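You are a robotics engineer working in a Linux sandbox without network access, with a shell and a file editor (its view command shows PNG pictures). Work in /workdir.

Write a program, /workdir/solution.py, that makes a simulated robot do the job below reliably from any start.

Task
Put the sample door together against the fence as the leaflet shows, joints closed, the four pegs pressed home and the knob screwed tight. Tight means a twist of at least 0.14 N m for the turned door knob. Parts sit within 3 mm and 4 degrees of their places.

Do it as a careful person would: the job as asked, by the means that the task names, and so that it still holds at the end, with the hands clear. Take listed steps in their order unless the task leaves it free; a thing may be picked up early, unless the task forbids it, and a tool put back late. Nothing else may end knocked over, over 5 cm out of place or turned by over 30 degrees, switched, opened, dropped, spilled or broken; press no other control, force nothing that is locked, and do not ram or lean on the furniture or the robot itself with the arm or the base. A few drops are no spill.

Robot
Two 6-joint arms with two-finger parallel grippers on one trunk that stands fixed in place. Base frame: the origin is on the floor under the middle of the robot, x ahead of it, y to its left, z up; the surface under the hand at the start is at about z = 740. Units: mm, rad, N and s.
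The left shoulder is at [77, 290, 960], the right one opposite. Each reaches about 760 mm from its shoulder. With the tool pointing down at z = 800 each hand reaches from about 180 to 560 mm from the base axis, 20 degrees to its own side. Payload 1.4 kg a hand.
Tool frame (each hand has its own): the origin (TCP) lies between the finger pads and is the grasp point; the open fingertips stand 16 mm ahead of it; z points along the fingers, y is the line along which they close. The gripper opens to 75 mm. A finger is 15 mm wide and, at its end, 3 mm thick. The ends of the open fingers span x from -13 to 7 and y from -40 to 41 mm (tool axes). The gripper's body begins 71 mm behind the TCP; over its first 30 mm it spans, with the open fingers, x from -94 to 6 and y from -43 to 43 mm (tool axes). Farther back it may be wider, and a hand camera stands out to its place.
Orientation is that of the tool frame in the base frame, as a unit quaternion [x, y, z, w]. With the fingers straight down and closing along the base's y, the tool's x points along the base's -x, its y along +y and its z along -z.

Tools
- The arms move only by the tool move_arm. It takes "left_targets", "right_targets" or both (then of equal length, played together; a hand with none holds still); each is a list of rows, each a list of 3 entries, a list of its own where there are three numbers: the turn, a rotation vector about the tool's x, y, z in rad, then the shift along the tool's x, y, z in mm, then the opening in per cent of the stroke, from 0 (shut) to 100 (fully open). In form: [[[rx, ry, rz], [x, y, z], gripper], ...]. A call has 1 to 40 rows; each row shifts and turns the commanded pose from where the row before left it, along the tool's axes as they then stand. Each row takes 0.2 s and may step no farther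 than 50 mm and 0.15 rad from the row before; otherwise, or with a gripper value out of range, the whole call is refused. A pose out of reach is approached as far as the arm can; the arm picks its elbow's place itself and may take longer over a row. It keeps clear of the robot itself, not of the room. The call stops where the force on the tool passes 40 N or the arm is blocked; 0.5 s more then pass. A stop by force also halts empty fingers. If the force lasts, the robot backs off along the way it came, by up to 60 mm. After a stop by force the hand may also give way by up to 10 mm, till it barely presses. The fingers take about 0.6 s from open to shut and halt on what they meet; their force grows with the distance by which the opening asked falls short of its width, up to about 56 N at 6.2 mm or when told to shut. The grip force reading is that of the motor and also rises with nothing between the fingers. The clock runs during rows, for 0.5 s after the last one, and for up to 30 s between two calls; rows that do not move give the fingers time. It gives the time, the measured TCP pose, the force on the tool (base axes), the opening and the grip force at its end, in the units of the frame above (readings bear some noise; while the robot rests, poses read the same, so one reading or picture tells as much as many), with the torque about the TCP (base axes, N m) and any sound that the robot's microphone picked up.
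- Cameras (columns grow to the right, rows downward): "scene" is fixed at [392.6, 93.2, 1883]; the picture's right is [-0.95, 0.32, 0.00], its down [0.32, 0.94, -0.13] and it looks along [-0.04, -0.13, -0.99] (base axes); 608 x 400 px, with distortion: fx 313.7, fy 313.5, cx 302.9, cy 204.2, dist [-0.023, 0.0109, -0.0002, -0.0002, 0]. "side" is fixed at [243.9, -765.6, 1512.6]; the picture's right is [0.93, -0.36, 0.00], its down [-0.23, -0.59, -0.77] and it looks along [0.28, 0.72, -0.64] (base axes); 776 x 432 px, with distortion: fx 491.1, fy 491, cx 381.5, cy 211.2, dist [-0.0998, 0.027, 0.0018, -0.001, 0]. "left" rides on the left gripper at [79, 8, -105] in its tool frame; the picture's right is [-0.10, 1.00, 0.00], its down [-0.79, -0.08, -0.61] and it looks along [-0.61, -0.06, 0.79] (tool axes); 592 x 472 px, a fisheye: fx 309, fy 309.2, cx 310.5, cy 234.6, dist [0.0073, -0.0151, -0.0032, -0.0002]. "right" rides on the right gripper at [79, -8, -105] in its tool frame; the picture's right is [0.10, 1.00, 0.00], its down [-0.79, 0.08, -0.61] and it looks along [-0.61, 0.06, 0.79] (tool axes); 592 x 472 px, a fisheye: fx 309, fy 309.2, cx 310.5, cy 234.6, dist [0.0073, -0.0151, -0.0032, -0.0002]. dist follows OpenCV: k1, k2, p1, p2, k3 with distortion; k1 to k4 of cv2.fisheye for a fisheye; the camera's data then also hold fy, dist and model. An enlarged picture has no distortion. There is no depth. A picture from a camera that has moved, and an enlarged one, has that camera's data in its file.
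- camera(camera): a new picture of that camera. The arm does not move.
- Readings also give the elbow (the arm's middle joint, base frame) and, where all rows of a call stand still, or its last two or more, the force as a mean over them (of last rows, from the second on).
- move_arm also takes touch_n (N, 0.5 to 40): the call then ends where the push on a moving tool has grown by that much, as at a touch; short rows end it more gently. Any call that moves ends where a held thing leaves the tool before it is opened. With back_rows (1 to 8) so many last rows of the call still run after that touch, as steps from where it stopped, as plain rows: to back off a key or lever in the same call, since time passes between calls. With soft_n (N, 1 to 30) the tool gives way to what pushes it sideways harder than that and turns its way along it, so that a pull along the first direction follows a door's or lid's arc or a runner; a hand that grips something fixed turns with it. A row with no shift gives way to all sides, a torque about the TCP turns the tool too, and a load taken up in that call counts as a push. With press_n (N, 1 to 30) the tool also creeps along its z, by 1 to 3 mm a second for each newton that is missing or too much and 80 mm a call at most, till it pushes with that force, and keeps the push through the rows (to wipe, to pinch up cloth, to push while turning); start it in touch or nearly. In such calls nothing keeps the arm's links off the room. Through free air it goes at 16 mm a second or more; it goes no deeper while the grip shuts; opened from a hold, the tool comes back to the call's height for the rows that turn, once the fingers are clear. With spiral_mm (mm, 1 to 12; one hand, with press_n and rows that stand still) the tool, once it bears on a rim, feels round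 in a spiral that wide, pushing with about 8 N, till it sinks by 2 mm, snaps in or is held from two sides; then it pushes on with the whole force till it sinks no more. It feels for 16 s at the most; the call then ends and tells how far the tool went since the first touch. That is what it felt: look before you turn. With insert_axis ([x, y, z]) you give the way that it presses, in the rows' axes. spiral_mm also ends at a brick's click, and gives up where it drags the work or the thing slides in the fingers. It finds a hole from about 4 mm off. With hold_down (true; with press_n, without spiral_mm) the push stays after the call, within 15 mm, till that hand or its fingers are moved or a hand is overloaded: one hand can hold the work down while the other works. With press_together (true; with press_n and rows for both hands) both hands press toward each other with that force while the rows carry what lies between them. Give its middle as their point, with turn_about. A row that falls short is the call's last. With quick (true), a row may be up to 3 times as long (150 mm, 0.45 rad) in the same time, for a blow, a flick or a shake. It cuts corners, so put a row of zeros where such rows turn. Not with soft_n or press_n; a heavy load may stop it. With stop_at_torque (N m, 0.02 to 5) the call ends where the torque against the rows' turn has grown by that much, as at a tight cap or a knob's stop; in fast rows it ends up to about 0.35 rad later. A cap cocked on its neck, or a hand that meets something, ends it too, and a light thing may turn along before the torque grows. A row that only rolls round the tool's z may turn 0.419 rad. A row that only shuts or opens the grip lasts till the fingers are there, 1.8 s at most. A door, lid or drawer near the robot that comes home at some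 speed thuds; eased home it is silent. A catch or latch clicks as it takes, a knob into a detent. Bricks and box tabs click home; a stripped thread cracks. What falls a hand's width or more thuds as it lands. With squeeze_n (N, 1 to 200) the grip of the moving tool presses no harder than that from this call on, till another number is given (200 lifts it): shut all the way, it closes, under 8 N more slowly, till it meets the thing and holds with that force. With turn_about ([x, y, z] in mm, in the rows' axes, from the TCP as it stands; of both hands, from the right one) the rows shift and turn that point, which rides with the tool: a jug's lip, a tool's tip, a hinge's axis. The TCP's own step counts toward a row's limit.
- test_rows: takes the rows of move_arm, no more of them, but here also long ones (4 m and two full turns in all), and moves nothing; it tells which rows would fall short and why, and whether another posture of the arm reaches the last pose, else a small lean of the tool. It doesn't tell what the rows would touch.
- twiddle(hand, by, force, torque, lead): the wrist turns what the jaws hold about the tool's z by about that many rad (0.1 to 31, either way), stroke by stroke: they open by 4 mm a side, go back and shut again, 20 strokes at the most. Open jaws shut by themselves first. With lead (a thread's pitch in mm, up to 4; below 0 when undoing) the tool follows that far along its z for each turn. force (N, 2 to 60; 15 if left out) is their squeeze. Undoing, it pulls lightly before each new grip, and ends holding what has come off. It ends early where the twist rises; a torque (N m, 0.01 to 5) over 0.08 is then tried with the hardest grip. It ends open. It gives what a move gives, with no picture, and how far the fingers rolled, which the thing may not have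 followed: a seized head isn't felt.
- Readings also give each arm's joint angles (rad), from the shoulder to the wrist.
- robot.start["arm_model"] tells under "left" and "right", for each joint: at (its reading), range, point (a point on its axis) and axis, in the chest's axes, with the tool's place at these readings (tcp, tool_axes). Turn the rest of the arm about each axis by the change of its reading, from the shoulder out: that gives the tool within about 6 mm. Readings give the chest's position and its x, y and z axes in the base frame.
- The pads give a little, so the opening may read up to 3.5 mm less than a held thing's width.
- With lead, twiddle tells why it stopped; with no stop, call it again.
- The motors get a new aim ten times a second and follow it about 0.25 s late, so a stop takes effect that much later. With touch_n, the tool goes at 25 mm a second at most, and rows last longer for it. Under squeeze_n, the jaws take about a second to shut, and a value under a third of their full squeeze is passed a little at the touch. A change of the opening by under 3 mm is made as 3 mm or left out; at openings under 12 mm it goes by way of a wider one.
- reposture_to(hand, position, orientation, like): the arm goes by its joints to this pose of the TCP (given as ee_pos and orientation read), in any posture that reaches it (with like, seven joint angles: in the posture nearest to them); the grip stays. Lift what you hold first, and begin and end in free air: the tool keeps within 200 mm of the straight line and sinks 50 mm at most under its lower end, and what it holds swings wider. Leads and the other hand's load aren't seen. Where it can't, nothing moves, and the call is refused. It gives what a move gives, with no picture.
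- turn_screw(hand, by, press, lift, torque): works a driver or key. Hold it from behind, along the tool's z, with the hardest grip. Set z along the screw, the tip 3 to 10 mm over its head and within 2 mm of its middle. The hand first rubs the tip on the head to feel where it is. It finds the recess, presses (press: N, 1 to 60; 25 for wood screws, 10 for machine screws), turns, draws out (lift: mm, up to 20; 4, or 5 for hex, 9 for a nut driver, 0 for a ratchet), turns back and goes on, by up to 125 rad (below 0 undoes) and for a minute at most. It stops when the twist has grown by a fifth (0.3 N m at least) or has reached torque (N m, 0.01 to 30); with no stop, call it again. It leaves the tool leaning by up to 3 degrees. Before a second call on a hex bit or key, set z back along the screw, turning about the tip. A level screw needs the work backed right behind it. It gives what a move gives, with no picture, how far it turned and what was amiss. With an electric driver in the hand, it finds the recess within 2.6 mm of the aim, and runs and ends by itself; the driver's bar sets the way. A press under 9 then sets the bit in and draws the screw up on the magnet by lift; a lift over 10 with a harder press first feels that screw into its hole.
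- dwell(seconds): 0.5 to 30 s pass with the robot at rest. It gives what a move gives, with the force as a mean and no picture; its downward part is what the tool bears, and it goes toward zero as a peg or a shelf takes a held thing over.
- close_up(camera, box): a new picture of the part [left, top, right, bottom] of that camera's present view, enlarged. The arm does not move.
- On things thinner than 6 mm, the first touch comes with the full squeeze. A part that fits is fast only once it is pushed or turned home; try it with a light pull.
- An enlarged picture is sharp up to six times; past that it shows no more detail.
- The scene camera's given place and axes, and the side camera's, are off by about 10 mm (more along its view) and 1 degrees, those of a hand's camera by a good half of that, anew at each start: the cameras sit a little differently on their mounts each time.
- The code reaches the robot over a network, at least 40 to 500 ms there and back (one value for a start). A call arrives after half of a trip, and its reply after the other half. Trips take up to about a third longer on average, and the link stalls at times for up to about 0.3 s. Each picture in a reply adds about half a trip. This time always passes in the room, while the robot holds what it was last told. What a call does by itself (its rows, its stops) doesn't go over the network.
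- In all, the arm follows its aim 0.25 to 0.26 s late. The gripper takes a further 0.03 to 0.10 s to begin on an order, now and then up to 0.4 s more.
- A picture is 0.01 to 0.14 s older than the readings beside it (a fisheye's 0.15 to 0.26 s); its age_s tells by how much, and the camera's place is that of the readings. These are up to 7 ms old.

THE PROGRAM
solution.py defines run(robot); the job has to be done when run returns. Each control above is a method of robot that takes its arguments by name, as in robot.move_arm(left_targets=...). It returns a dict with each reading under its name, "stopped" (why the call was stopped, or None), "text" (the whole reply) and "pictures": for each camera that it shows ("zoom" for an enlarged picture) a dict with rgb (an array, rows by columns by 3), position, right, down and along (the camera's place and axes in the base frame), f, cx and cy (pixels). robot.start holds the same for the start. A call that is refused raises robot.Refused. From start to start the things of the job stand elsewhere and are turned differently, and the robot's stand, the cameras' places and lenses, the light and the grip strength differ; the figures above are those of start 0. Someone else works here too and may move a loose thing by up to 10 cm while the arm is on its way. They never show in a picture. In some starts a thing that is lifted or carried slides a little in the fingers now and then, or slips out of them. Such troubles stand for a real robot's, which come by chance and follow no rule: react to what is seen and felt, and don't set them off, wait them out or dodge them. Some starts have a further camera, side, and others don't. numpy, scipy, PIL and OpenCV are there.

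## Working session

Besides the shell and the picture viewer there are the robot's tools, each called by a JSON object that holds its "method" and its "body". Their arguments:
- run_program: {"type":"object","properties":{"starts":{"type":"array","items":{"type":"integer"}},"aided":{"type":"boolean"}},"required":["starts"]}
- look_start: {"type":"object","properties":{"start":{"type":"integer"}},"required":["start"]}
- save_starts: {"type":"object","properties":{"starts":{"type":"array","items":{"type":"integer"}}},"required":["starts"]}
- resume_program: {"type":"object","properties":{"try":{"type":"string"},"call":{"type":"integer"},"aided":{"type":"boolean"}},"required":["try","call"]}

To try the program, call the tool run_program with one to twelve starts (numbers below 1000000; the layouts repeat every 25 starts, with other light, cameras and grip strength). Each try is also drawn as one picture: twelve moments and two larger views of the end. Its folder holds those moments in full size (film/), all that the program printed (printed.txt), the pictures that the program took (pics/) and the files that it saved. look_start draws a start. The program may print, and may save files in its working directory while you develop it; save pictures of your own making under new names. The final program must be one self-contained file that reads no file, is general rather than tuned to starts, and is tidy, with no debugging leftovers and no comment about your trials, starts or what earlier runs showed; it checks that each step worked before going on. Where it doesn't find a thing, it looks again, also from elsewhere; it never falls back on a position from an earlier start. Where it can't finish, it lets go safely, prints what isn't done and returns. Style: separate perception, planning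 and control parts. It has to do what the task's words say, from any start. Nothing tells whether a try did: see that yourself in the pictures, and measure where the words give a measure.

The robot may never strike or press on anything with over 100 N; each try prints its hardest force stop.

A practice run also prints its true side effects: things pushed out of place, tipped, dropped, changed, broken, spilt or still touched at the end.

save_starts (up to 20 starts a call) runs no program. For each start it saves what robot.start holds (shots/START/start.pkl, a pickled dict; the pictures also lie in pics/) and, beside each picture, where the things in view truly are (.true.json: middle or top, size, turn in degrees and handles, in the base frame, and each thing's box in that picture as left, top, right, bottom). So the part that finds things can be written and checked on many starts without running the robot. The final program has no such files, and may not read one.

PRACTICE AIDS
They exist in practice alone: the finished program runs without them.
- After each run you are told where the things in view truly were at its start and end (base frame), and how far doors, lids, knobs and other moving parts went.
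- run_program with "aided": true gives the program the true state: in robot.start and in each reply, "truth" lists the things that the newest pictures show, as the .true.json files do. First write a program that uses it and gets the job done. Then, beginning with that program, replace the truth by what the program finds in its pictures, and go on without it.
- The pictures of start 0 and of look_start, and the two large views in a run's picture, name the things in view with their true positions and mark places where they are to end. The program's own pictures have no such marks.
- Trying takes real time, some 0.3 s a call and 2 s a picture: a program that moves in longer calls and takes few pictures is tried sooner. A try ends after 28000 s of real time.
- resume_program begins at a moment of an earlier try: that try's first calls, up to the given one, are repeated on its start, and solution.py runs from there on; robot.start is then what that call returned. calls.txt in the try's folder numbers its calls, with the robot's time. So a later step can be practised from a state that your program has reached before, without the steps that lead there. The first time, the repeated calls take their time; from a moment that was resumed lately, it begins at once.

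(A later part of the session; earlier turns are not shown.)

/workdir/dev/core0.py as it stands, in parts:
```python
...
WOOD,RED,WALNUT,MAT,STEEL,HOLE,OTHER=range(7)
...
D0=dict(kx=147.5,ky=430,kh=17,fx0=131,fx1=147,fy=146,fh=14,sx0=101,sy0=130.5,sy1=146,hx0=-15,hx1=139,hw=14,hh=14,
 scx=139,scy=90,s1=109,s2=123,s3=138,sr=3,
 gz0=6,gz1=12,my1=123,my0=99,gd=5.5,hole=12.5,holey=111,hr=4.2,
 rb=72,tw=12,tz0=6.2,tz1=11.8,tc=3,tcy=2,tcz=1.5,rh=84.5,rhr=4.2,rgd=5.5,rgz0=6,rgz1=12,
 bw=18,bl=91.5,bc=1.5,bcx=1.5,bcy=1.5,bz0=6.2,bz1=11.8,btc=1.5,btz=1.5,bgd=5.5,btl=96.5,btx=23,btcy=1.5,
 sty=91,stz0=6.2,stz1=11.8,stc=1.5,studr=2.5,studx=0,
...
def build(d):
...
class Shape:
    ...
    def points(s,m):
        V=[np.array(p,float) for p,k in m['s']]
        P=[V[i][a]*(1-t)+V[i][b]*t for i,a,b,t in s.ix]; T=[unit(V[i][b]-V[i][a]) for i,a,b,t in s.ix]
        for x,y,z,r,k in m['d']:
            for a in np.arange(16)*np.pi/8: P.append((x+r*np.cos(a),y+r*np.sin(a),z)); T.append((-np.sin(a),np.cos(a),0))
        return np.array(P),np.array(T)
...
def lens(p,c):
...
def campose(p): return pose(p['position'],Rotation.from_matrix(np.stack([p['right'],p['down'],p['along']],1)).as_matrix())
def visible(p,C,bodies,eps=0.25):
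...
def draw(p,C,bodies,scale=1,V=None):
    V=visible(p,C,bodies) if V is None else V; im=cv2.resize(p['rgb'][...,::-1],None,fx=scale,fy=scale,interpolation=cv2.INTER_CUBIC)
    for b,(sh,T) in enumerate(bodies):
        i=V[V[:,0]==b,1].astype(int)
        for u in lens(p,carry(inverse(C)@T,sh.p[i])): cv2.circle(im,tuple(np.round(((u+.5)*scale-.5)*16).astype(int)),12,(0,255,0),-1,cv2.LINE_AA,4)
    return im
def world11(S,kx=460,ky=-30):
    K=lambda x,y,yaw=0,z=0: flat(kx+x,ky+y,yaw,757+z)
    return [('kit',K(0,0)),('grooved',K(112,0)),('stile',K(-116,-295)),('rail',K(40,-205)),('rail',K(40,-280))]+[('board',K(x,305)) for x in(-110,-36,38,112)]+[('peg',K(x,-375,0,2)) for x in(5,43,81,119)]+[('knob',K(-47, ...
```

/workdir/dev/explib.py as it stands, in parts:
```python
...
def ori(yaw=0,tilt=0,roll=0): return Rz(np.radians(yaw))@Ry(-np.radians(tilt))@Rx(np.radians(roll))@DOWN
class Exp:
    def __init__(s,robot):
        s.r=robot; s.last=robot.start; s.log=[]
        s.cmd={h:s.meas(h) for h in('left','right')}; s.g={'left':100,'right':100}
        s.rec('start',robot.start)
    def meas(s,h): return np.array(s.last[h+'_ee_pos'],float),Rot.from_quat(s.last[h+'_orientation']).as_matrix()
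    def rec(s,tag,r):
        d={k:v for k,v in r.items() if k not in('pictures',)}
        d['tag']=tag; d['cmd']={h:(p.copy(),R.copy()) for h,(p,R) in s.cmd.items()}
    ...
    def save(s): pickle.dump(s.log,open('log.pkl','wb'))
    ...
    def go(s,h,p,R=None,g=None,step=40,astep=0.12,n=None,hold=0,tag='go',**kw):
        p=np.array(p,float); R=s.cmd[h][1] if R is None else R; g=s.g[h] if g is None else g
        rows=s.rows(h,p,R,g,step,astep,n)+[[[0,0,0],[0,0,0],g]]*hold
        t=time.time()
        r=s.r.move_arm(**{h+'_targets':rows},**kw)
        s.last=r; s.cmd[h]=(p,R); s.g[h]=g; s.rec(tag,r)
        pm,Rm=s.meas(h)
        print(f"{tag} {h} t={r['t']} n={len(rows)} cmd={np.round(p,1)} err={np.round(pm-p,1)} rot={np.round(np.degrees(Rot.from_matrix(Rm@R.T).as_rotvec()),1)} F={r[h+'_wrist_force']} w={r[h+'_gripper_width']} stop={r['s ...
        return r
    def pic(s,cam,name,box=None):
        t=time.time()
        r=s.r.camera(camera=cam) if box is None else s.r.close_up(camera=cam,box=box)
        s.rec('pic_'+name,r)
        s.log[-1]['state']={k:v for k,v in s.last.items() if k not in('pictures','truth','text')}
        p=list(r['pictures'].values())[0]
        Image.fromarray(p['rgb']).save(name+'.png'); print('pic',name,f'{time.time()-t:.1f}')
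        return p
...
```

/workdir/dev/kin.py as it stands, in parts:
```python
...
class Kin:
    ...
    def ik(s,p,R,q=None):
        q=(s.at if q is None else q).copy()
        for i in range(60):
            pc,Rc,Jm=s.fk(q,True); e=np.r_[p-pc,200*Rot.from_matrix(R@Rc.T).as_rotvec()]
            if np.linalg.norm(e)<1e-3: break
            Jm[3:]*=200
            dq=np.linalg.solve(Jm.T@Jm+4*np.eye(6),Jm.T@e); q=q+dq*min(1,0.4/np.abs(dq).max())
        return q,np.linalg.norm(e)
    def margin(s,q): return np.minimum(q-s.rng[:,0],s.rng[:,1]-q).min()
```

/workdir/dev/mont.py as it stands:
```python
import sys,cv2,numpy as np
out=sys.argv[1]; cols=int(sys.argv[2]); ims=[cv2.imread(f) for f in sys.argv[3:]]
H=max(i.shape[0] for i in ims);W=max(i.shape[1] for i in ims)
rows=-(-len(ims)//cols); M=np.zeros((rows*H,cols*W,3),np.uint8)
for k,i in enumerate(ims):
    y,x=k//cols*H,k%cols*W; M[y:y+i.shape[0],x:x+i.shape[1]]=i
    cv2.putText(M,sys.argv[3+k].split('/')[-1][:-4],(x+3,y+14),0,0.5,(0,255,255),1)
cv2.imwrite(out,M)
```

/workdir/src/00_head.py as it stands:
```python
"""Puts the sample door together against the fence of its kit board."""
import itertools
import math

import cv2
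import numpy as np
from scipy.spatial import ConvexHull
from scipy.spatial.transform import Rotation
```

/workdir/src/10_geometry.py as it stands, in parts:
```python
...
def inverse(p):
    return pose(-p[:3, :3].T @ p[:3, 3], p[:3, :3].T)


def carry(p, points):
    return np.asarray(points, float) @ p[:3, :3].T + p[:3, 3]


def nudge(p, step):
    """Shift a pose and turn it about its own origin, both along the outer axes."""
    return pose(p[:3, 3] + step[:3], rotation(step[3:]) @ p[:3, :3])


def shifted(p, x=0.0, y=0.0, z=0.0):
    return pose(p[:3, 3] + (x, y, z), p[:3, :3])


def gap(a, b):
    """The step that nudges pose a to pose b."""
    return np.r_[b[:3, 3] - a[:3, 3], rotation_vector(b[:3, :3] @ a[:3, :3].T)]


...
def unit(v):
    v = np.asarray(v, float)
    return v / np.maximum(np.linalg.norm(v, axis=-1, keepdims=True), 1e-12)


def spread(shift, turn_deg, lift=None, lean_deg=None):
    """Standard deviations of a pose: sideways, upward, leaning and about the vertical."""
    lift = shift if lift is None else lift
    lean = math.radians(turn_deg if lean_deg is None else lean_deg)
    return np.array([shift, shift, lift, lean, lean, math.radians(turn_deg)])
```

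View /tmp/m1.png

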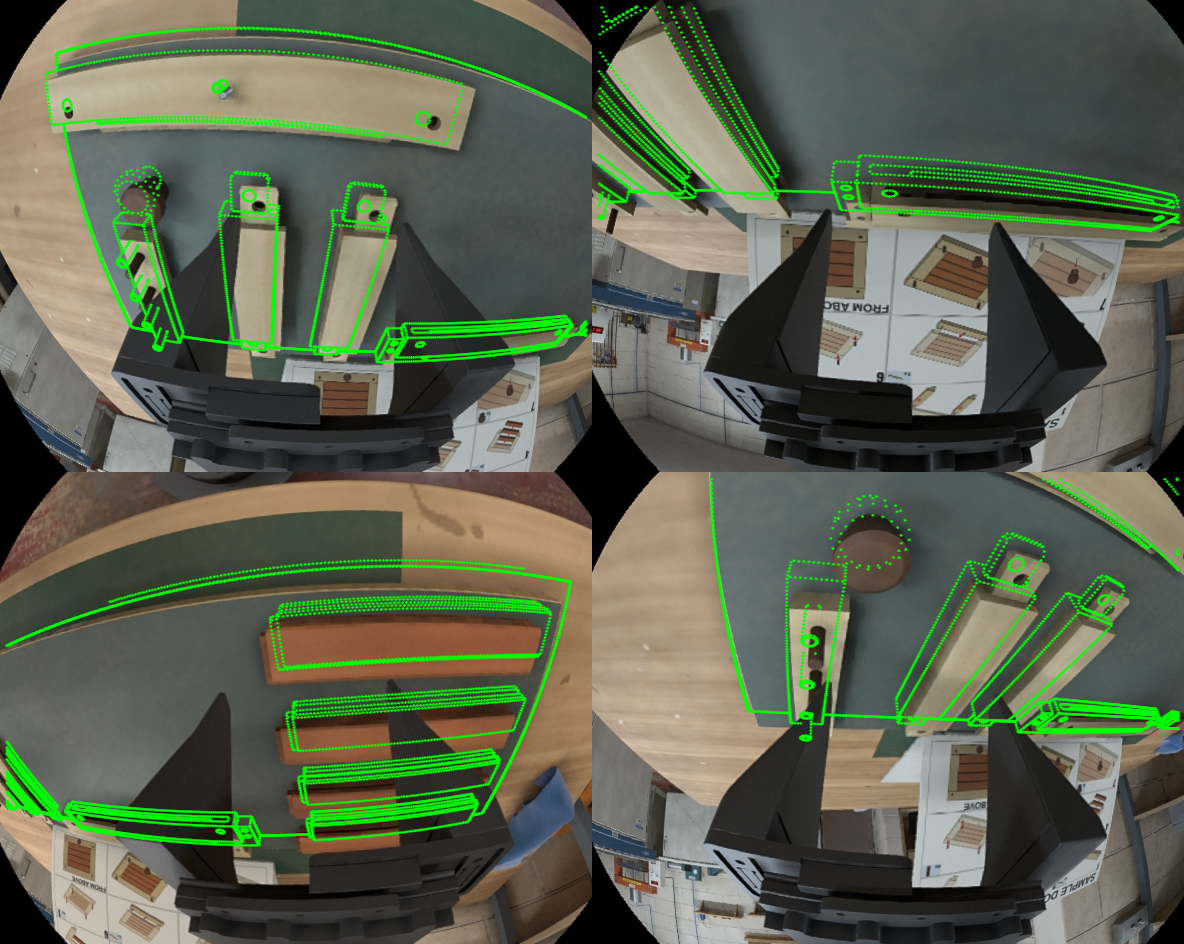

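```bash
cd /workdir; cat >> dev/core0.py <<'E'
COL=np.log(np.array([(190,170,130),(150,88,58),(85,62,50),(80,92,92),(130,130,135),(50,42,35),(150,125,90)],float))
MIX=np.array([[.33,.34,.33],[1.2,0,-1.2],[1.2,-1.2,0]])
def feat(rgb): return (np.log(rgb.astype(np.float32)+6)@MIX.T).astype(np.float32)
def samp(F,u): 
    sh=u.shape[:-1]; u=u.reshape(-1,2).astype(np.float32); n=len(u); pad=(-n)%1000; u=np.vstack([u,np.zeros((pad,2),np.float32)]).reshape(-1,1000,2)
    return cv2.remap(F,u,None,cv2.INTER_LINEAR,borderMode=cv2.BORDER_REPLICATE).reshape(-1,3)[:n].reshape(*sh,3)
GM=np.zeros((472,592),np.uint8)
def gmask(p):
    m=np.zeros(p['rgb'].shape[:2],np.uint8)
    if p.get('model')=='fisheye':
        cv2.fillPoly(m,[np.array([(215,188),(245,188),(245,372),(383,372),(383,200),(412,200),(525,350),(470,472),(150,472),(100,350)])],1)
        Y,X=np.mgrid[:472,:592]; m[np.hypot(X-p['cx'],Y-p['cy'])>315]=1
    return m
def expect(V,disc):
    def col(m,nz): return COL[m.astype(int)]+np.log(0.5+0.5*np.clip(nz,0,1))[:,None]
    return (col(V[:,2],V[:,4])-col(V[:,3],V[:,5]))@MIX.T
def geom(p,C,P,Tn):
    Ci=inverse(C); c=carry(Ci,P); u=lens(p,c); side=unit(np.cross(unit(P-C[:3,3]),Tn))
    Jp=np.stack([(lens(p,c+0.01*Ci[:3,k])-u)/0.01 for k in range(3)],-1)
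    t=unit(np.einsum('nij,nj->ni',Jp,Tn)); n=np.stack([-t[:,1],t[:,0]],1); n*=np.sign(np.einsum('ni,nij,nj->n',n,Jp,side))[:,None]
    return u,n,Jp
def gather(bodies,V,pts=None):
    P=np.zeros((len(V),3));Tn=P.copy(); disc=np.zeros(len(V),bool)
    for b,(sh,T) in enumerate(bodies):
        k=V[:,0]==b; i=V[k,1].astype(int); P[k]=carry(T,(sh.p if pts is None else pts[b])[i]); Tn[k]=sh.t[i]@T[:3,:3].T; disc[k]=i>=len(sh.p)-sh.ndisc
    return P,Tn,disc
def coarse(p,C,bodies):
    V=visible(p,C,bodies); V=V[(V[:,2]!=V[:,3])&(V[:,2]!=OTHER)&(V[:,3]!=OTHER)][::3]; P,Tn,disc=gather(bodies,V); u,n,Jp=geom(p,C,P,Tn); e=unit(expect(V,disc))
    F=cv2.GaussianBlur(feat(p['rgb']),(0,0),2); m=gmask(p)
    Jw=np.stack([np.einsum('nij,nj->ni',Jp,-np.cross(np.eye(3)[k],P-C[:3,3])) for k in range(3)],-1)
    g=np.radians(np.arange(-7,7.1,1)); Wd=np.array(list(itertools.product(g,g,g))); U=u+np.einsum('nij,kj->kni',Jw,Wd)
    s=np.clip(((samp(F,U+3*n)-samp(F,U-3*n))*e).sum(-1),-.5,.5)*(1-m[np.clip(U[...,1],0,471).astype(int),np.clip(U[...,0],0,591).astype(int)])
    return nudge(C,np.r_[0,0,0,Wd[s.sum(1).argmax()]])
def match(p,C,bodies,V,R,blur=0.6):
    P,Tn,disc=gather(bodies,V); u,n,Jp=geom(p,C,P,Tn); e=expect(V,disc); unk=disc|(V[:,2]==OTHER)|(V[:,3]==OTHER)|(np.linalg.norm(e,axis=1)<0.08); e=unit(e)
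    F=cv2.GaussianBlur(feat(p['rgb']),(0,0),blur); I=cv2.GaussianBlur(p['rgb'].astype(np.float32),(0,0),blur)
    st=0.5 if R<8 else 1.; t=np.arange(-R-1,R+1.01,st); tg=np.stack([-n[:,1],n[:,0]],1)
    U=u[:,None]+t[None,:,None]*n[:,None]
    pr=sum(samp(F,U+k*tg[:,None]) for k in(-1,0,1))/3; pi=sum(samp(I,U+k*tg[:,None]) for k in(-1,0,1))/3
    d=np.gradient(pr,axis=1)/st; mag=np.linalg.norm(np.gradient(pi,axis=1),axis=2); sc=np.where(unk[:,None],np.linalg.norm(d,axis=2)*.7,(d*e[:,None]).sum(2))
    pk=(mag[:,1:-1]>=mag[:,:-2])&(mag[:,1:-1]>mag[:,2:]); s=np.where(pk,np.minimum(sc[:,1:-1],0.15)*np.exp(-.5*(t[1:-1]/R)**2*2),0); k=s.argmax(1)+1; i=np.arange(len(k))
    a,b,c=mag[i,k-1],mag[i,k],mag[i,k+1]; off=t[k]+st*.5*(a-c)/np.minimum(a-2*b+c,-1e-6)
    ok=(s.max(1)>0.012)&(gmask(p)[u[:,1].astype(int).clip(0,p['rgb'].shape[0]-1),u[:,0].astype(int).clip(0,p['rgb'].shape[1]-1)]==0)
    return P,np.einsum('ni,nij->nj',n,Jp),off,ok
def fitcam(p,C,bodies,radii=(14,10,7,5,3,3,2),sig=None):
    C0=C; sig=spread(10,5) if sig is None else sig
    for R in radii:
        V=visible(p,C,bodies); P,g,off,ok=match(p,C,bodies,V,R,0.6 if R<8 else 1.2)
        A=-np.hstack([g,np.cross(P-C[:3,3],g)]); x=np.zeros(6)
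        for it in range(8):
            r=off-A@x; w=ok/(1+(r/(R/5))**2)**2/(R/2)**2
            x=np.linalg.solve(A.T@(A*w[:,None])+np.diag(sig**-2.),A.T@(w*off)-gap(C0,C)/sig**2)
        C=nudge(C,x)
    r=off-A@x
    return C,np.median(np.abs(r[ok])),np.mean(np.abs(r[ok])<0.7),ok.sum()
E
cat > dev/t2.py <<'E'
import sys,pickle; sys.path.insert(0,'dev')
from core0 import *
np.set_printoptions(precision=2,suppress=True,linewidth=200)
M=build(D0); S={k:Shape(m) for k,m in M.items()}
L=pickle.load(open('runs/006_start11/log.pkl','rb'))+pickle.load(open('runs/005_start11/log.pkl','rb'))
P={d['tag'][4:]:list(d['pics'].values())[0] for d in L if d['tag'].startswith('pic')}
B=[(S[k],T) for k,T in world11(S)]; ims=[]; out={}
for k,p in P.items():
    if p.get('model')!='fisheye': continue
    C0=campose(p); C=coarse(p,C0,B); C,md,fr,n=fitcam(p,C,B); g=gap(C0,C)
    print(k,g[:3],np.degrees(g[3:]),round(md,2),round(fr,2),n); out[k]=(p,C)
    if k in('rails_top','mortise','board_top','pegs'): ims.append(draw(p,C,B))
    for z,pz in P.items():
        if z.startswith(k+'_z'): out[z]=(pz,C@inverse(C0)@campose(pz))
pickle.dump(out,open('/tmp/views.pkl','wb'))
cv2.imwrite('/tmp/m1.png',np.vstack([np.hstack(ims[:2]),np.hstack(ims[2:])]))
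E
time python3 dev/t2.py
```

```text
rails_top [-5.61 -3.86 -4.99] [-0.21 -0.09 -1.03] 0.32 0.75 1769
rail_side [-5.14  2.37 -5.65] [ 0.76 -0.31 -1.05] 0.35 0.72 1593
mortise [-5.87 -5.63 -6.  ] [ 0.13  1.31 -1.02] 0.4 0.7 1325
stile_top [  6.74   2.01 -12.59] [ 1.42 -6.24 -1.11] 0.35 0.72 952
tst_top [ 2.77  0.83 11.27] [-1.4   4.71 -1.5 ] 0.45 0.61 1793
tst_side [-2.02  2.81 -5.28] [ 0.33 -0.74 -1.28] 0.35 0.7 1267
pegs [-6.48 -0.3  -4.49] [-0.09  1.18 -1.84] 0.36 0.73 1771
board_top [-1.35  6.25  1.82] [-0.19  2.67  1.53] 0.36 0.75 2387
board_end [ 3.19  3.28 -0.95] [-1.36  1.61  0.66] 0.45 0.63 1417
mortiseL [ 2.06 12.3  -7.8 ] [-0.69  1.65 -0.2 ] 0.43 0.67 1368
a [ 8.3  -9.42  5.74] [ 1.13  2.71 -0.86] 0.54 0.56 2593
b [-1.14 -3.09 -9.74] [-0.08 -1.73 -0.95] 0.31 0.73 1699
c [-1.54 -1.13 -9.03] [-0.07 -1.19 -0.53] 0.3 0.73 1665
real	0m16.086s
user	0m20.095s
sys	0m0.503s
```

View /tmp/m1.png

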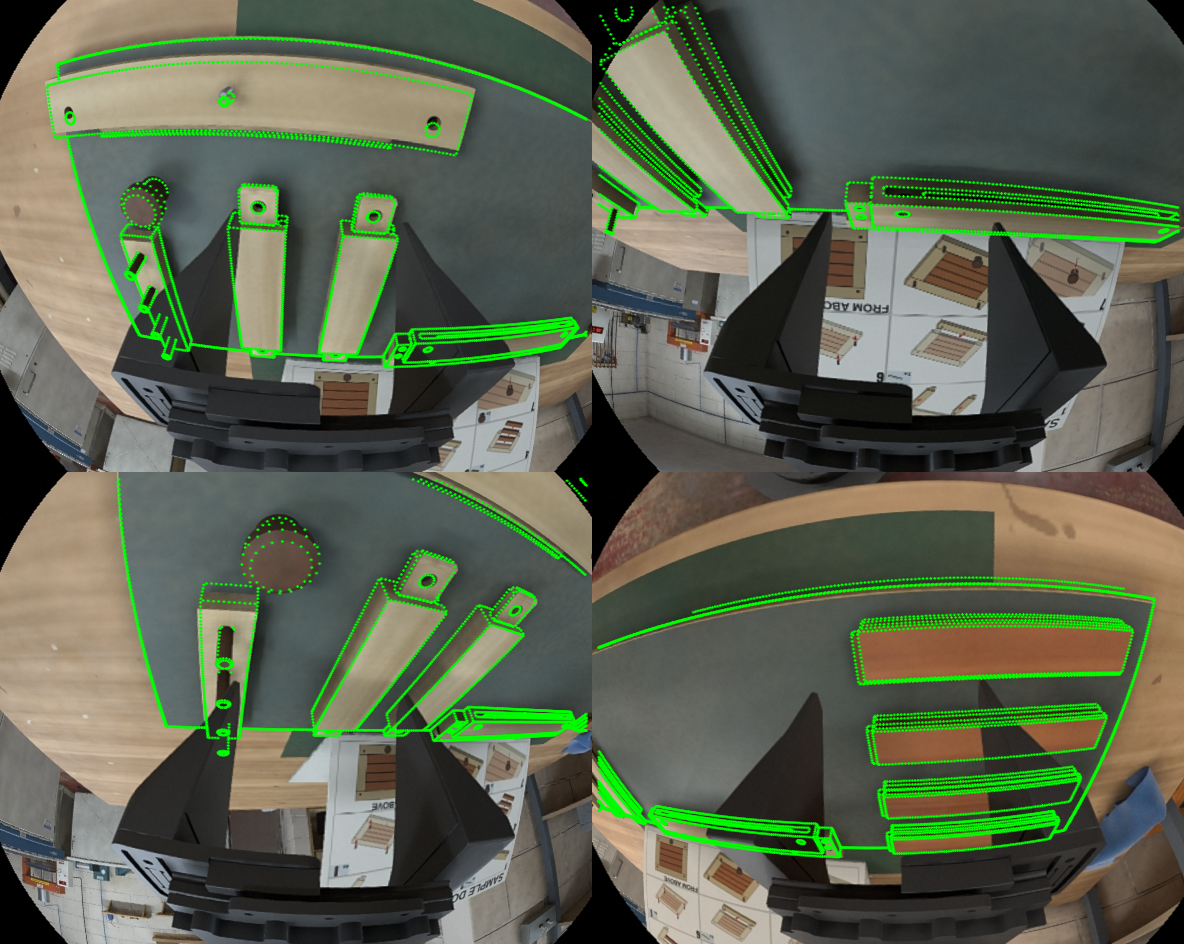

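```bash
cd /workdir; cat > dev/bundle.py <<'E'
import sys,pickle; sys.path.insert(0,'dev')
from core0 import *
np.set_printoptions(precision=2,suppress=True,linewidth=200)
views=pickle.load(open('/tmp/views.pkl','rb'))
D=dict(D0); D.update(hx0=-11,hx1=135)
W=world11(None); W=[(k,shifted(T,-2.5) if k in('stile','board') else T) for k,T in W]; W0=list(W)
names=list(D); cams={k:C for k,(p,C) in views.items()}
for rnd,R in enumerate((4,3,3,2,2,1.5,1.5)):
    M=build(D); S={k:Shape(m,1.5) for k,m in M.items()}; B=[(S[k],T) for k,T in W]
    dP={k:np.zeros((len(names),len(S[k].p),3)) for k in S}
    for j,nm in enumerate(names):
        M2=build({**D,nm:D[nm]+0.01})
        for k in S:
            if str(M2[k])!=str(M[k]): dP[k][j]=(S[k].points(M2[k])[0]-S[k].p)/0.01
    nb=len(W); nd=len(names); N=nd+3*nb+6*len(views); As=[];offs=[];scs=[]
    for vi,(k,(p,_)) in enumerate(views.items()):
        C=cams[k]; z=p.get('model')!='fisheye'; Rr=R*(2.2 if z else 1)
        if rnd==0: C=cams[k]=fitcam(p,C,B,(20,14,10,7) if z else (5,3),spread(2,1))[0]
        V=visible(p,C,B); P,g,off,ok=match(p,C,B,V,Rr); V,P,g,off=V[ok],P[ok],g[ok],off[ok]
        A=np.zeros((len(V),N)); A[:,nd+3*nb+6*vi:][:,:6]=-np.hstack([g,np.cross(P-C[:3,3],g)])
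        for b,(kk,T) in enumerate(W):
            m=V[:,0]==b; i=V[m,1].astype(int)
            A[m,:nd]=np.einsum('jni,ni->nj',dP[kk][:,i]@T[:3,:3].T,g[m]); A[m,nd+3*b:nd+3*b+2]=g[m,:2]; A[m,nd+3*b+2]=np.cross(P[m]-T[:3,3],g[m])[:,2]
        As.append(A.astype(np.float32));offs.append(off);scs.append(np.full(len(off),Rr/4))
    A=np.vstack(As).astype(float);off=np.concatenate(offs);sc=np.concatenate(scs)
    sig=np.r_[np.full(nd,2.),[.001,.001,1e-5],np.tile([1,.5,.005],nb-1),np.tile(spread(20,10),len(views))]
    x=np.zeros(N)
    for it in range(8):
        r=off-A@x; w=1/(1+(r/sc)**2)**2/4; H=A.T@(A*w[:,None])+np.diag(sig**-2.); x=np.linalg.solve(H,A.T@(w*off))
    print(rnd,len(off),np.median(np.abs(r)),flush=True)
    for j,nm in enumerate(names): D[nm]+=x[j]
    W=[(k,nudge(T,np.r_[x[nd+3*b:][:2],0,0,0,x[nd+3*b+2]])) for b,(k,T) in enumerate(W)]
    for vi,k in enumerate(views): cams[k]=nudge(cams[k],x[nd+3*nb+6*vi:][:6])
sd=np.sqrt(np.diag(np.linalg.inv(H)))
print(' '.join(f'{n}={D[n]:.2f}({sd[j]:.2f})' for j,n in enumerate(names)))
for (k,T),(_,T0) in zip(W,W0): print(k,gap(T0,T)[[0,1,5]],end='; ')
print()
for k,(p,_) in views.items(): g=gap(campose(p),cams[k]); print(k,g[:3],np.degrees(g[3:]))
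pickle.dump((D,W,cams),open('/tmp/bundle.pkl','wb'))
M=build(D); S={k:Shape(m,1.) for k,m in M.items()}; B=[(S[k],T) for k,T in W]
for k in views: cv2.imwrite(f'/tmp/b_{k}.png',draw(views[k][0],cams[k],B))
E
time python3 dev/bundle.py; cd /tmp;  python3 /workdir/dev/mont.py /tmp/m1.png 3 b_rail_side_z0.png b_mortise_z0.png b_board_end_z0.png b_pegs_z0.png b_tst_top_z1.png b_rails_top_z0.png
```

```text
0 53627 0.35412547602275435
1 52878 0.30114695418411225
2 53132 0.3005268798155398
3 50950 0.2567642739856103
4 51068 0.255808253600635
5 49596 0.23430037176769303
6 49677 0.23332479554133356
kx=147.11(0.08) ky=429.25(0.11) kh=15.62(0.14) fx0=130.18(1.90) fx1=145.17(0.23) fy=145.63(0.22) fh=13.81(0.10) sx0=102.03(0.20) sy0=131.08(0.12) sy1=145.76(0.10) hx0=-10.14(0.17) hx1=133.97(0.38) hw=15.05(0.06) hh=14.06(0.11) scx=138.86(0.53) scy=90.13(0.46) s1=108.14(0.30) s2=126.14(0.33) s3=138.51(0.12) sr=3.01(0.09) gz0=5.30(0.04) gz1=12.30(0.03) my1=121.71(0.16) my0=98.04(0.21) gd=7.12(0.14) hole=13.01(0.08) holey=109.99(0.09) hr=4.25(0.05) rb=71.96(0.07) tw=11.96(0.05) tz0=5.50(0.11) tz1=11.08(0.05) tc=0.15(0.12) tcy=1.48(0.92) tcz=1.45(0.32) rh=85.04(0.11) rhr=4.69(0.07) rgd=5.72(0.11) rgz0=4.94(0.06) rgz1=12.64(0.05) bw=18.05(0.03) bl=91.87(0.20) bc=1.51(0.03) bcx=1.01(0.09) bcy=1.08(0.17) bz0=5.74(0.09) bz1=11.78(0.10) btc=0.36(1.36) btz=2.28(1.91) bgd=6.02(0.10) btl=96.60(0.23) btx=22.96(1.36) btcy=2.23(1.91) sty=90.70(0.32) stz0=6.60(0.41) stz1=10.41(0.13) stc=-0.03(0.03) studr=2.01(0.10) studx=-0.56(0.12) pr=3.95(0.08) pc=0.42(0.17) kr0=10.95(0.10) kz0=12.58(1.44) kr1=15.50(0.07) kz1=15.81(0.18) kz2=25.04(0.12) kr2=12.04(0.10)
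kit [ 0. -0. -0.]; grooved [ 0.05 -0.04  0.  ]; stile [-0.68  0.14 -0.  ]; rail [-0.11  0.21 -0.  ]; rail [-0.11 -0.09 -0.  ]; board [-0.78 -0.15  0.  ]; board [-0.68  0.    0.  ]; board [-0.78  0.09  0.  ]; board [-0.81  0.14  0.  ]; peg [-0.41  0.33 -0.  ]; peg [-0.21  0.41 -0.  ]; peg [-0.04 -0.07  0.  ]; peg [-0.21 -0.05 -0.  ]; knob [-0.19  0.1   0.  ]; 
rails_top [-5.68 -3.55 -6.15] [-0.2  -0.27 -1.04]
rails_top_z0 [-3.83 -4.39 -4.47] [ 0.06  0.16 -1.2 ]
rails_top_z1 [-5.24 -3.7  -4.35] [-0.24 -0.16 -1.25]
rails_top_z2 [-5.85 -3.08 -5.41] [-0.31 -0.39 -1.31]
rail_side [-5.25  3.   -5.09] [ 0.82 -0.25 -1.14]
rail_side_z0 [-4.26  2.36 -6.63] [ 0.26 -0.6  -1.11]
rail_side_z1 [-5.61  2.99 -3.56] [ 0.85 -0.76 -0.98]
mortise [-5.42 -5.07 -5.88] [ 0.1   1.39 -1.18]
mortise_z0 [-2.44 -1.74 -5.3 ] [-0.07  2.06 -2.3 ]
mortise_z1 [-11.3  -14.35  19.37] [1.43 7.14 0.72]
stile_top [ 10.31   3.39 -12.87] [ 0.9  -5.24 -1.37]
stile_top_z0 [15.32  4.96 -3.02] [ 0.26 -2.28 -1.05]
tst_top [-5.17  1.63 -6.67] [-1.45  0.66 -1.76]
tst_top_z0 [-5.12  0.34 -6.95] [-1.12 -0.54 -1.41]
tst_top_z1 [-5.25 -1.79 -7.31] [-0.43 -0.62 -1.09]
tst_side [-2.48  2.4  -6.43] [ 0.25 -0.88 -1.23]
tst_side_z0 [-2.24  2.43 -5.76] [ 0.46 -0.66 -1.29]
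tst_side_z1 [-2.36  2.59 -5.73] [ 0.42 -0.73 -1.29]
pegs [-6.63  0.13 -4.99] [-0.03  1.17 -1.89]
pegs_z0 [-8.4  -2.02 -7.02] [ 0.67 -0.13 -1.15]
pegs_z1 [-3.65 -7.94 -4.99] [1.84 2.24 1.3 ]
board_top [-4.44  5.82  2.03] [-0.24  2.72  1.61]
board_top_z0 [-1.88  7.39 -0.13] [-0.96  2.74  1.33]
board_top_z1 [ 6.71 16.67 46.36] [-1.54 11.47  0.74]
board_end [ 3.06  0.73 -3.34] [-0.94  1.42  1.45]
board_end_z0 [ 3.57  2.82 -5.47] [-0.01  0.99  1.71]
board_end_z1 [ 3.4   3.03 -5.05] [-0.13  1.05  1.62]
mortiseL [ 0.37  9.56 -6.47] [-0.61  2.02  0.6 ]
mortiseL_z0 [ 0.57  8.82 -6.06] [-0.57  1.93  0.58]
mortiseL_z1 [ 4.21  8.73 -3.33] [-0.56  3.3   0.66]
a [-5.11 -1.69 -6.08] [-0.23 -0.62 -1.33]
b [-0.91 -3.08 -9.77] [-0.02 -1.64 -0.99]
c [-1.33 -1.18 -9.15] [-0.06 -1.17 -0.57]
real	1m9.613s
user	1m38.318s
sys	0m2.168s
```

View /tmp/m1.png

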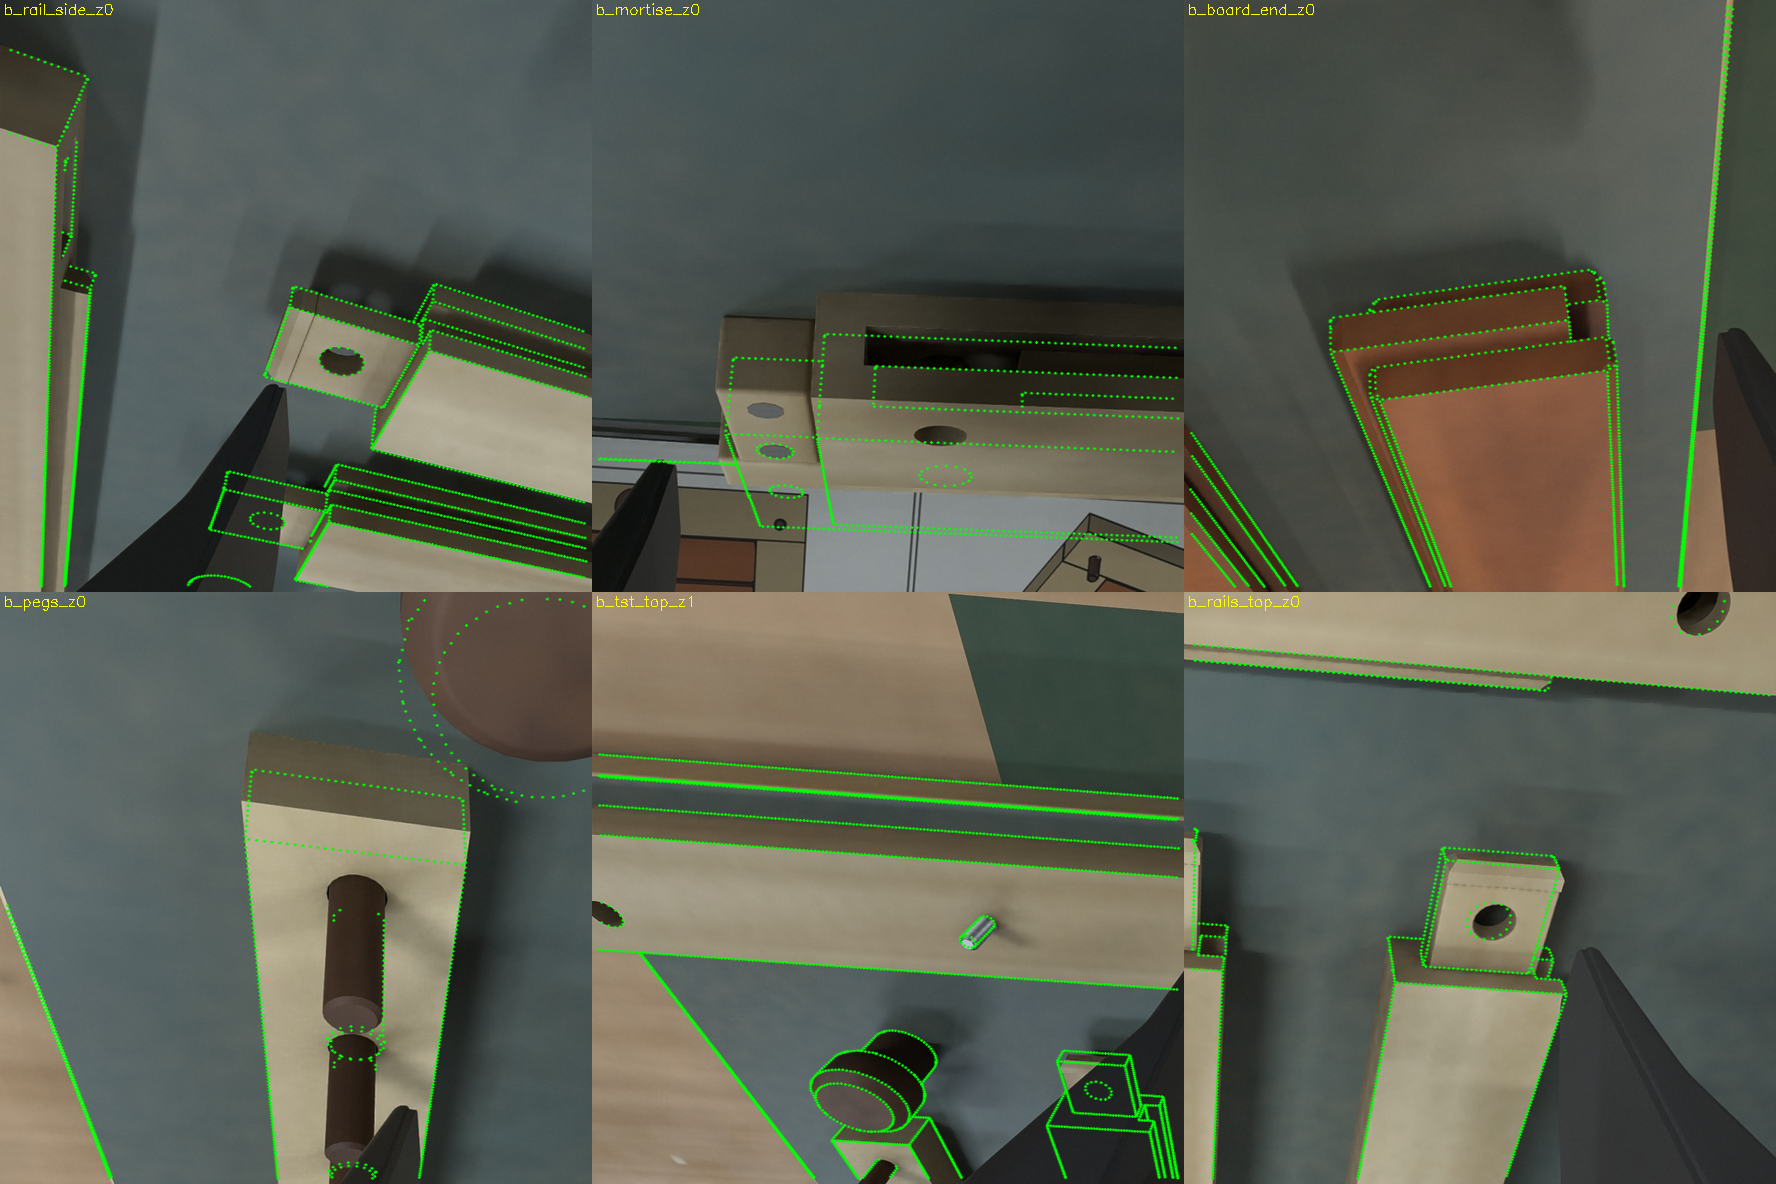

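```bash
cd /workdir; sed -i 's/^        print(f"{tag} {h}/        if s.verbose: print(f"{tag} {h}/; s/; print(.pic.,name.*$//; s/^class Exp:/class Exp:\n    verbose=False/' dev/explib.py
cat > solution.py <<'E'
import sys,os
sys.path.insert(0,'/workdir/dev')
from explib import *
from kin import *
def run(robot):
    e=Exp(robot); rng=np.random.default_rng(1)
    K={h:Kin(robot.start,h) for h in('left','right')}
    e.go('left',[300,330,950],ori())
    # finger profile seen by the other hand
    e.go('right',[330,-150,900],ori(0,0)); e.go('right',[330,-100,880],ori(80,35))
    e.go('left',[352,10,900],ori(0,0),hold=5)
    e.pic('right','other'); e.pic('right','other_z',[200,120,440,360])
    e.go('left',[352,10,900],ori(-80,0),g=40,hold=5)
    e.pic('right','other2'); e.pic('right','other2_z',[200,120,440,360])
    e.go('left',[300,330,950],ori(),g=100)
    e.go('right',[330,-200,900],ori(0,0))
    for h,sg in(('right',-1),('left',1)):
        k=K[h]
        e.go(h,[420,-30+sg*60,850],ori(0,0),hold=5)
        for g in(100,50,0):
            e.go(h,e.cmd[h][0],g=g,hold=6); e.pic(h,f'fing_{h}_{g}'); e.pic(h,f'fing_{h}_{g}_z',[200,150,440,330])
        e.go(h,e.cmd[h][0],g=100,hold=3)
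        n=0
        while n<22:
            p=np.array([rng.uniform(330,560),-30+sg*rng.uniform(-120,360),rng.uniform(825,860)])
            R=ori(rng.choice([0,0,-90*sg,rng.uniform(-70,70)]),0)
            az=np.arctan2(p[1]-sg*300,p[0]-60); tl=np.radians(rng.choice([0,0,15,30]))
            R=Rot.from_rotvec(-tl*np.array([-np.sin(az),np.cos(az),0])).as_matrix()@R
            if p[0]>520 and abs(R[0,0])>.8 and tl==0: continue
            p0,R0=e.cmd[h]; rv=Rot.from_matrix(R0.T@R).as_rotvec(); q=k.ik(p0,R0,np.array(e.last[h+'_joint angles'])[J])[0]; ok=True
            for t in np.linspace(0,1,12):
                q,er=k.ik(p0+t*(p-p0),R0@Rot.from_rotvec(rv*t).as_matrix(),q)
                if er>.1 or k.margin(q)<0.1 or q[2]<0.55: ok=False
            if not ok: continue
            e.go(h,p,R,hold=5); e.pic(h,f'k_{h}_{n}'); n+=1
            if n%3==0:
                d=rng.normal(size=3)*[8,8,2]; e.go(h,p+d,R,hold=3); e.pic(h,f'k_{h}_{n}b')
        e.go(h,e.cmd[h][0]+[0,0,60]); e.go(h,[300,sg*330,950],ori())
    e.save()
E
```

```text
(no output)
```

{"method": "run_program", "body": {"starts": [11,36], "aided": true}}

```text
start 11: the program ran to its end; ended at 270 s after 153 calls; force stops 0; side effects: none; picture: runs/007_start11/film.png
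truly, at the start (base frame, mm): tongued stile middle [344.0, -325.0, 771.0], turned 90.0 degrees; tenoned rail middle [500.0, -235.0, 766.0], turned -90.0 degrees; tenoned rail middle [500.0, -310.0, 766.0], turned -90.0 degrees; tongued board middle [350.0, 275.0, 766.0], turned -90.0 degrees; tongued board middle [424.0, 275.0, 766.0], turned -90.0 degrees; tongued board middle [498.0, 275.0, 766.0], turned -90.0 degrees; tongued board middle [572.0, 275.0, 766.0], turned -90.0 degrees; walnut peg middle [465.0, -405.0, 776.0], turned 0.0 degrees; walnut peg middle [503.0, -405.0, 776.0], turned 0.0 degrees; walnut peg middle [541.0, -405.0, 776.0], turned 0.0 degrees; walnut peg middle [579.0, -405.0, 776.0], turned 0.0 degrees; turned door knob middle [413.0, -386.0, 771.0], turned -163.0 degrees; sample door kit board middle [460.0, -30.0, 755.0], turned -90.0 degrees; grooved stile middle [572.0, -30.0, 766.0], turned -90.0 degrees
truly, at the end (base frame, mm): tongued stile middle [344.0, -325.0, 771.0], turned 90.0 degrees; tenoned rail middle [500.0, -235.0, 766.0], turned -90.0 degrees; tenoned rail middle [500.0, -310.0, 766.0], turned -90.0 degrees; tongued board middle [350.0, 275.0, 766.0], turned -90.0 degrees; tongued board middle [424.0, 275.0, 766.0], turned -90.0 degrees; tongued board middle [498.0, 275.0, 766.0], turned -90.0 degrees; tongued board middle [572.0, 275.0, 766.0], turned -90.0 degrees; walnut peg middle [465.0, -405.0, 776.0], turned 0.0 degrees; walnut peg middle [503.0, -405.0, 776.0], turned 0.0 degrees; walnut peg middle [541.0, -405.0, 776.0], turned 0.0 degrees; walnut peg middle [579.0, -405.0, 776.0], turned 0.0 degrees; turned door knob middle [413.0, -386.0, 771.0], turned -163.0 degrees; sample door kit board middle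 [460.0, -30.0, 755.0], turned -90.0 degrees; grooved stile middle [572.0, -30.0, 766.0], turned -90.0 degrees

start 36: the program ran to its end; ended at 259 s after 153 calls; force stops 0; side effects: none; picture: runs/007_start36/film.png
truly, at the start (base frame, mm): tongued stile middle [344.0, -325.0, 771.0], turned 90.0 degrees; tenoned rail middle [500.0, -235.0, 766.0], turned -90.0 degrees; tenoned rail middle [500.0, -310.0, 766.0], turned -90.0 degrees; tongued board middle [350.0, 275.0, 766.0], turned -90.0 degrees; tongued board middle [424.0, 275.0, 766.0], turned -90.0 degrees; tongued board middle [498.0, 275.0, 766.0], turned -90.0 degrees; tongued board middle [572.0, 275.0, 766.0], turned -90.0 degrees; walnut peg middle [465.0, -405.0, 776.0], turned 0.0 degrees; walnut peg middle [503.0, -405.0, 776.0], turned 0.0 degrees; walnut peg middle [541.0, -405.0, 776.0], turned 0.0 degrees; walnut peg middle [579.0, -405.0, 776.0], turned 0.0 degrees; turned door knob middle [413.0, -386.0, 771.0], turned -163.0 degrees; sample door kit board middle [460.0, -30.0, 755.0], turned -90.0 degrees; grooved stile middle [572.0, -30.0, 766.0], turned -90.0 degrees; sample door leaflet middle [753.0, -82.0, 873.0], turned -94.0 degrees
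truly, at the end (base frame, mm): tongued stile middle [344.0, -325.0, 771.0], turned 90.0 degrees; tenoned rail middle [500.0, -235.0, 766.0], turned -90.0 degrees; tenoned rail middle [500.0, -310.0, 766.0], turned -90.0 degrees; tongued board middle [350.0, 275.0, 766.0], turned -90.0 degrees; tongued board middle [424.0, 275.0, 766.0], turned -90.0 degrees; tongued board middle [498.0, 275.0, 766.0], turned -90.0 degrees; tongued board middle [572.0, 275.0, 766.0], turned -90.0 degrees; walnut peg middle [465.0, -405.0, 776.0], turned 0.0 degrees; walnut peg middle [503.0, -405.0, 776.0], turned 0.0 degrees; walnut peg middle [541.0, -405.0, 776.0], turned 0.0 degrees; walnut peg middle [579.0, -405.0, 776.0], turned 0.0 degrees; turned door knob middle [413.0, -386.0, 771.0], turned -163.0 degrees; sample door kit board middle [460.0, -30.0, 755.0], turned -90.0 degrees; grooved stile middle [572.0, -30.0, 766.0], turned -90.0 degrees
```

```bash
cd /workdir; ls -d runs/*; cd runs/*7_start11; python3 /workdir/dev/mont.py /tmp/m1.png 3 other_z.png other2_z.png other.png fing_right_100_z.png fing_right_0_z.png fing_left_50.png
```

```text
runs/002_start1
runs/004_start0
runs/005_start11
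runs/006_start11
runs/007_start11
runs/007_start36
```

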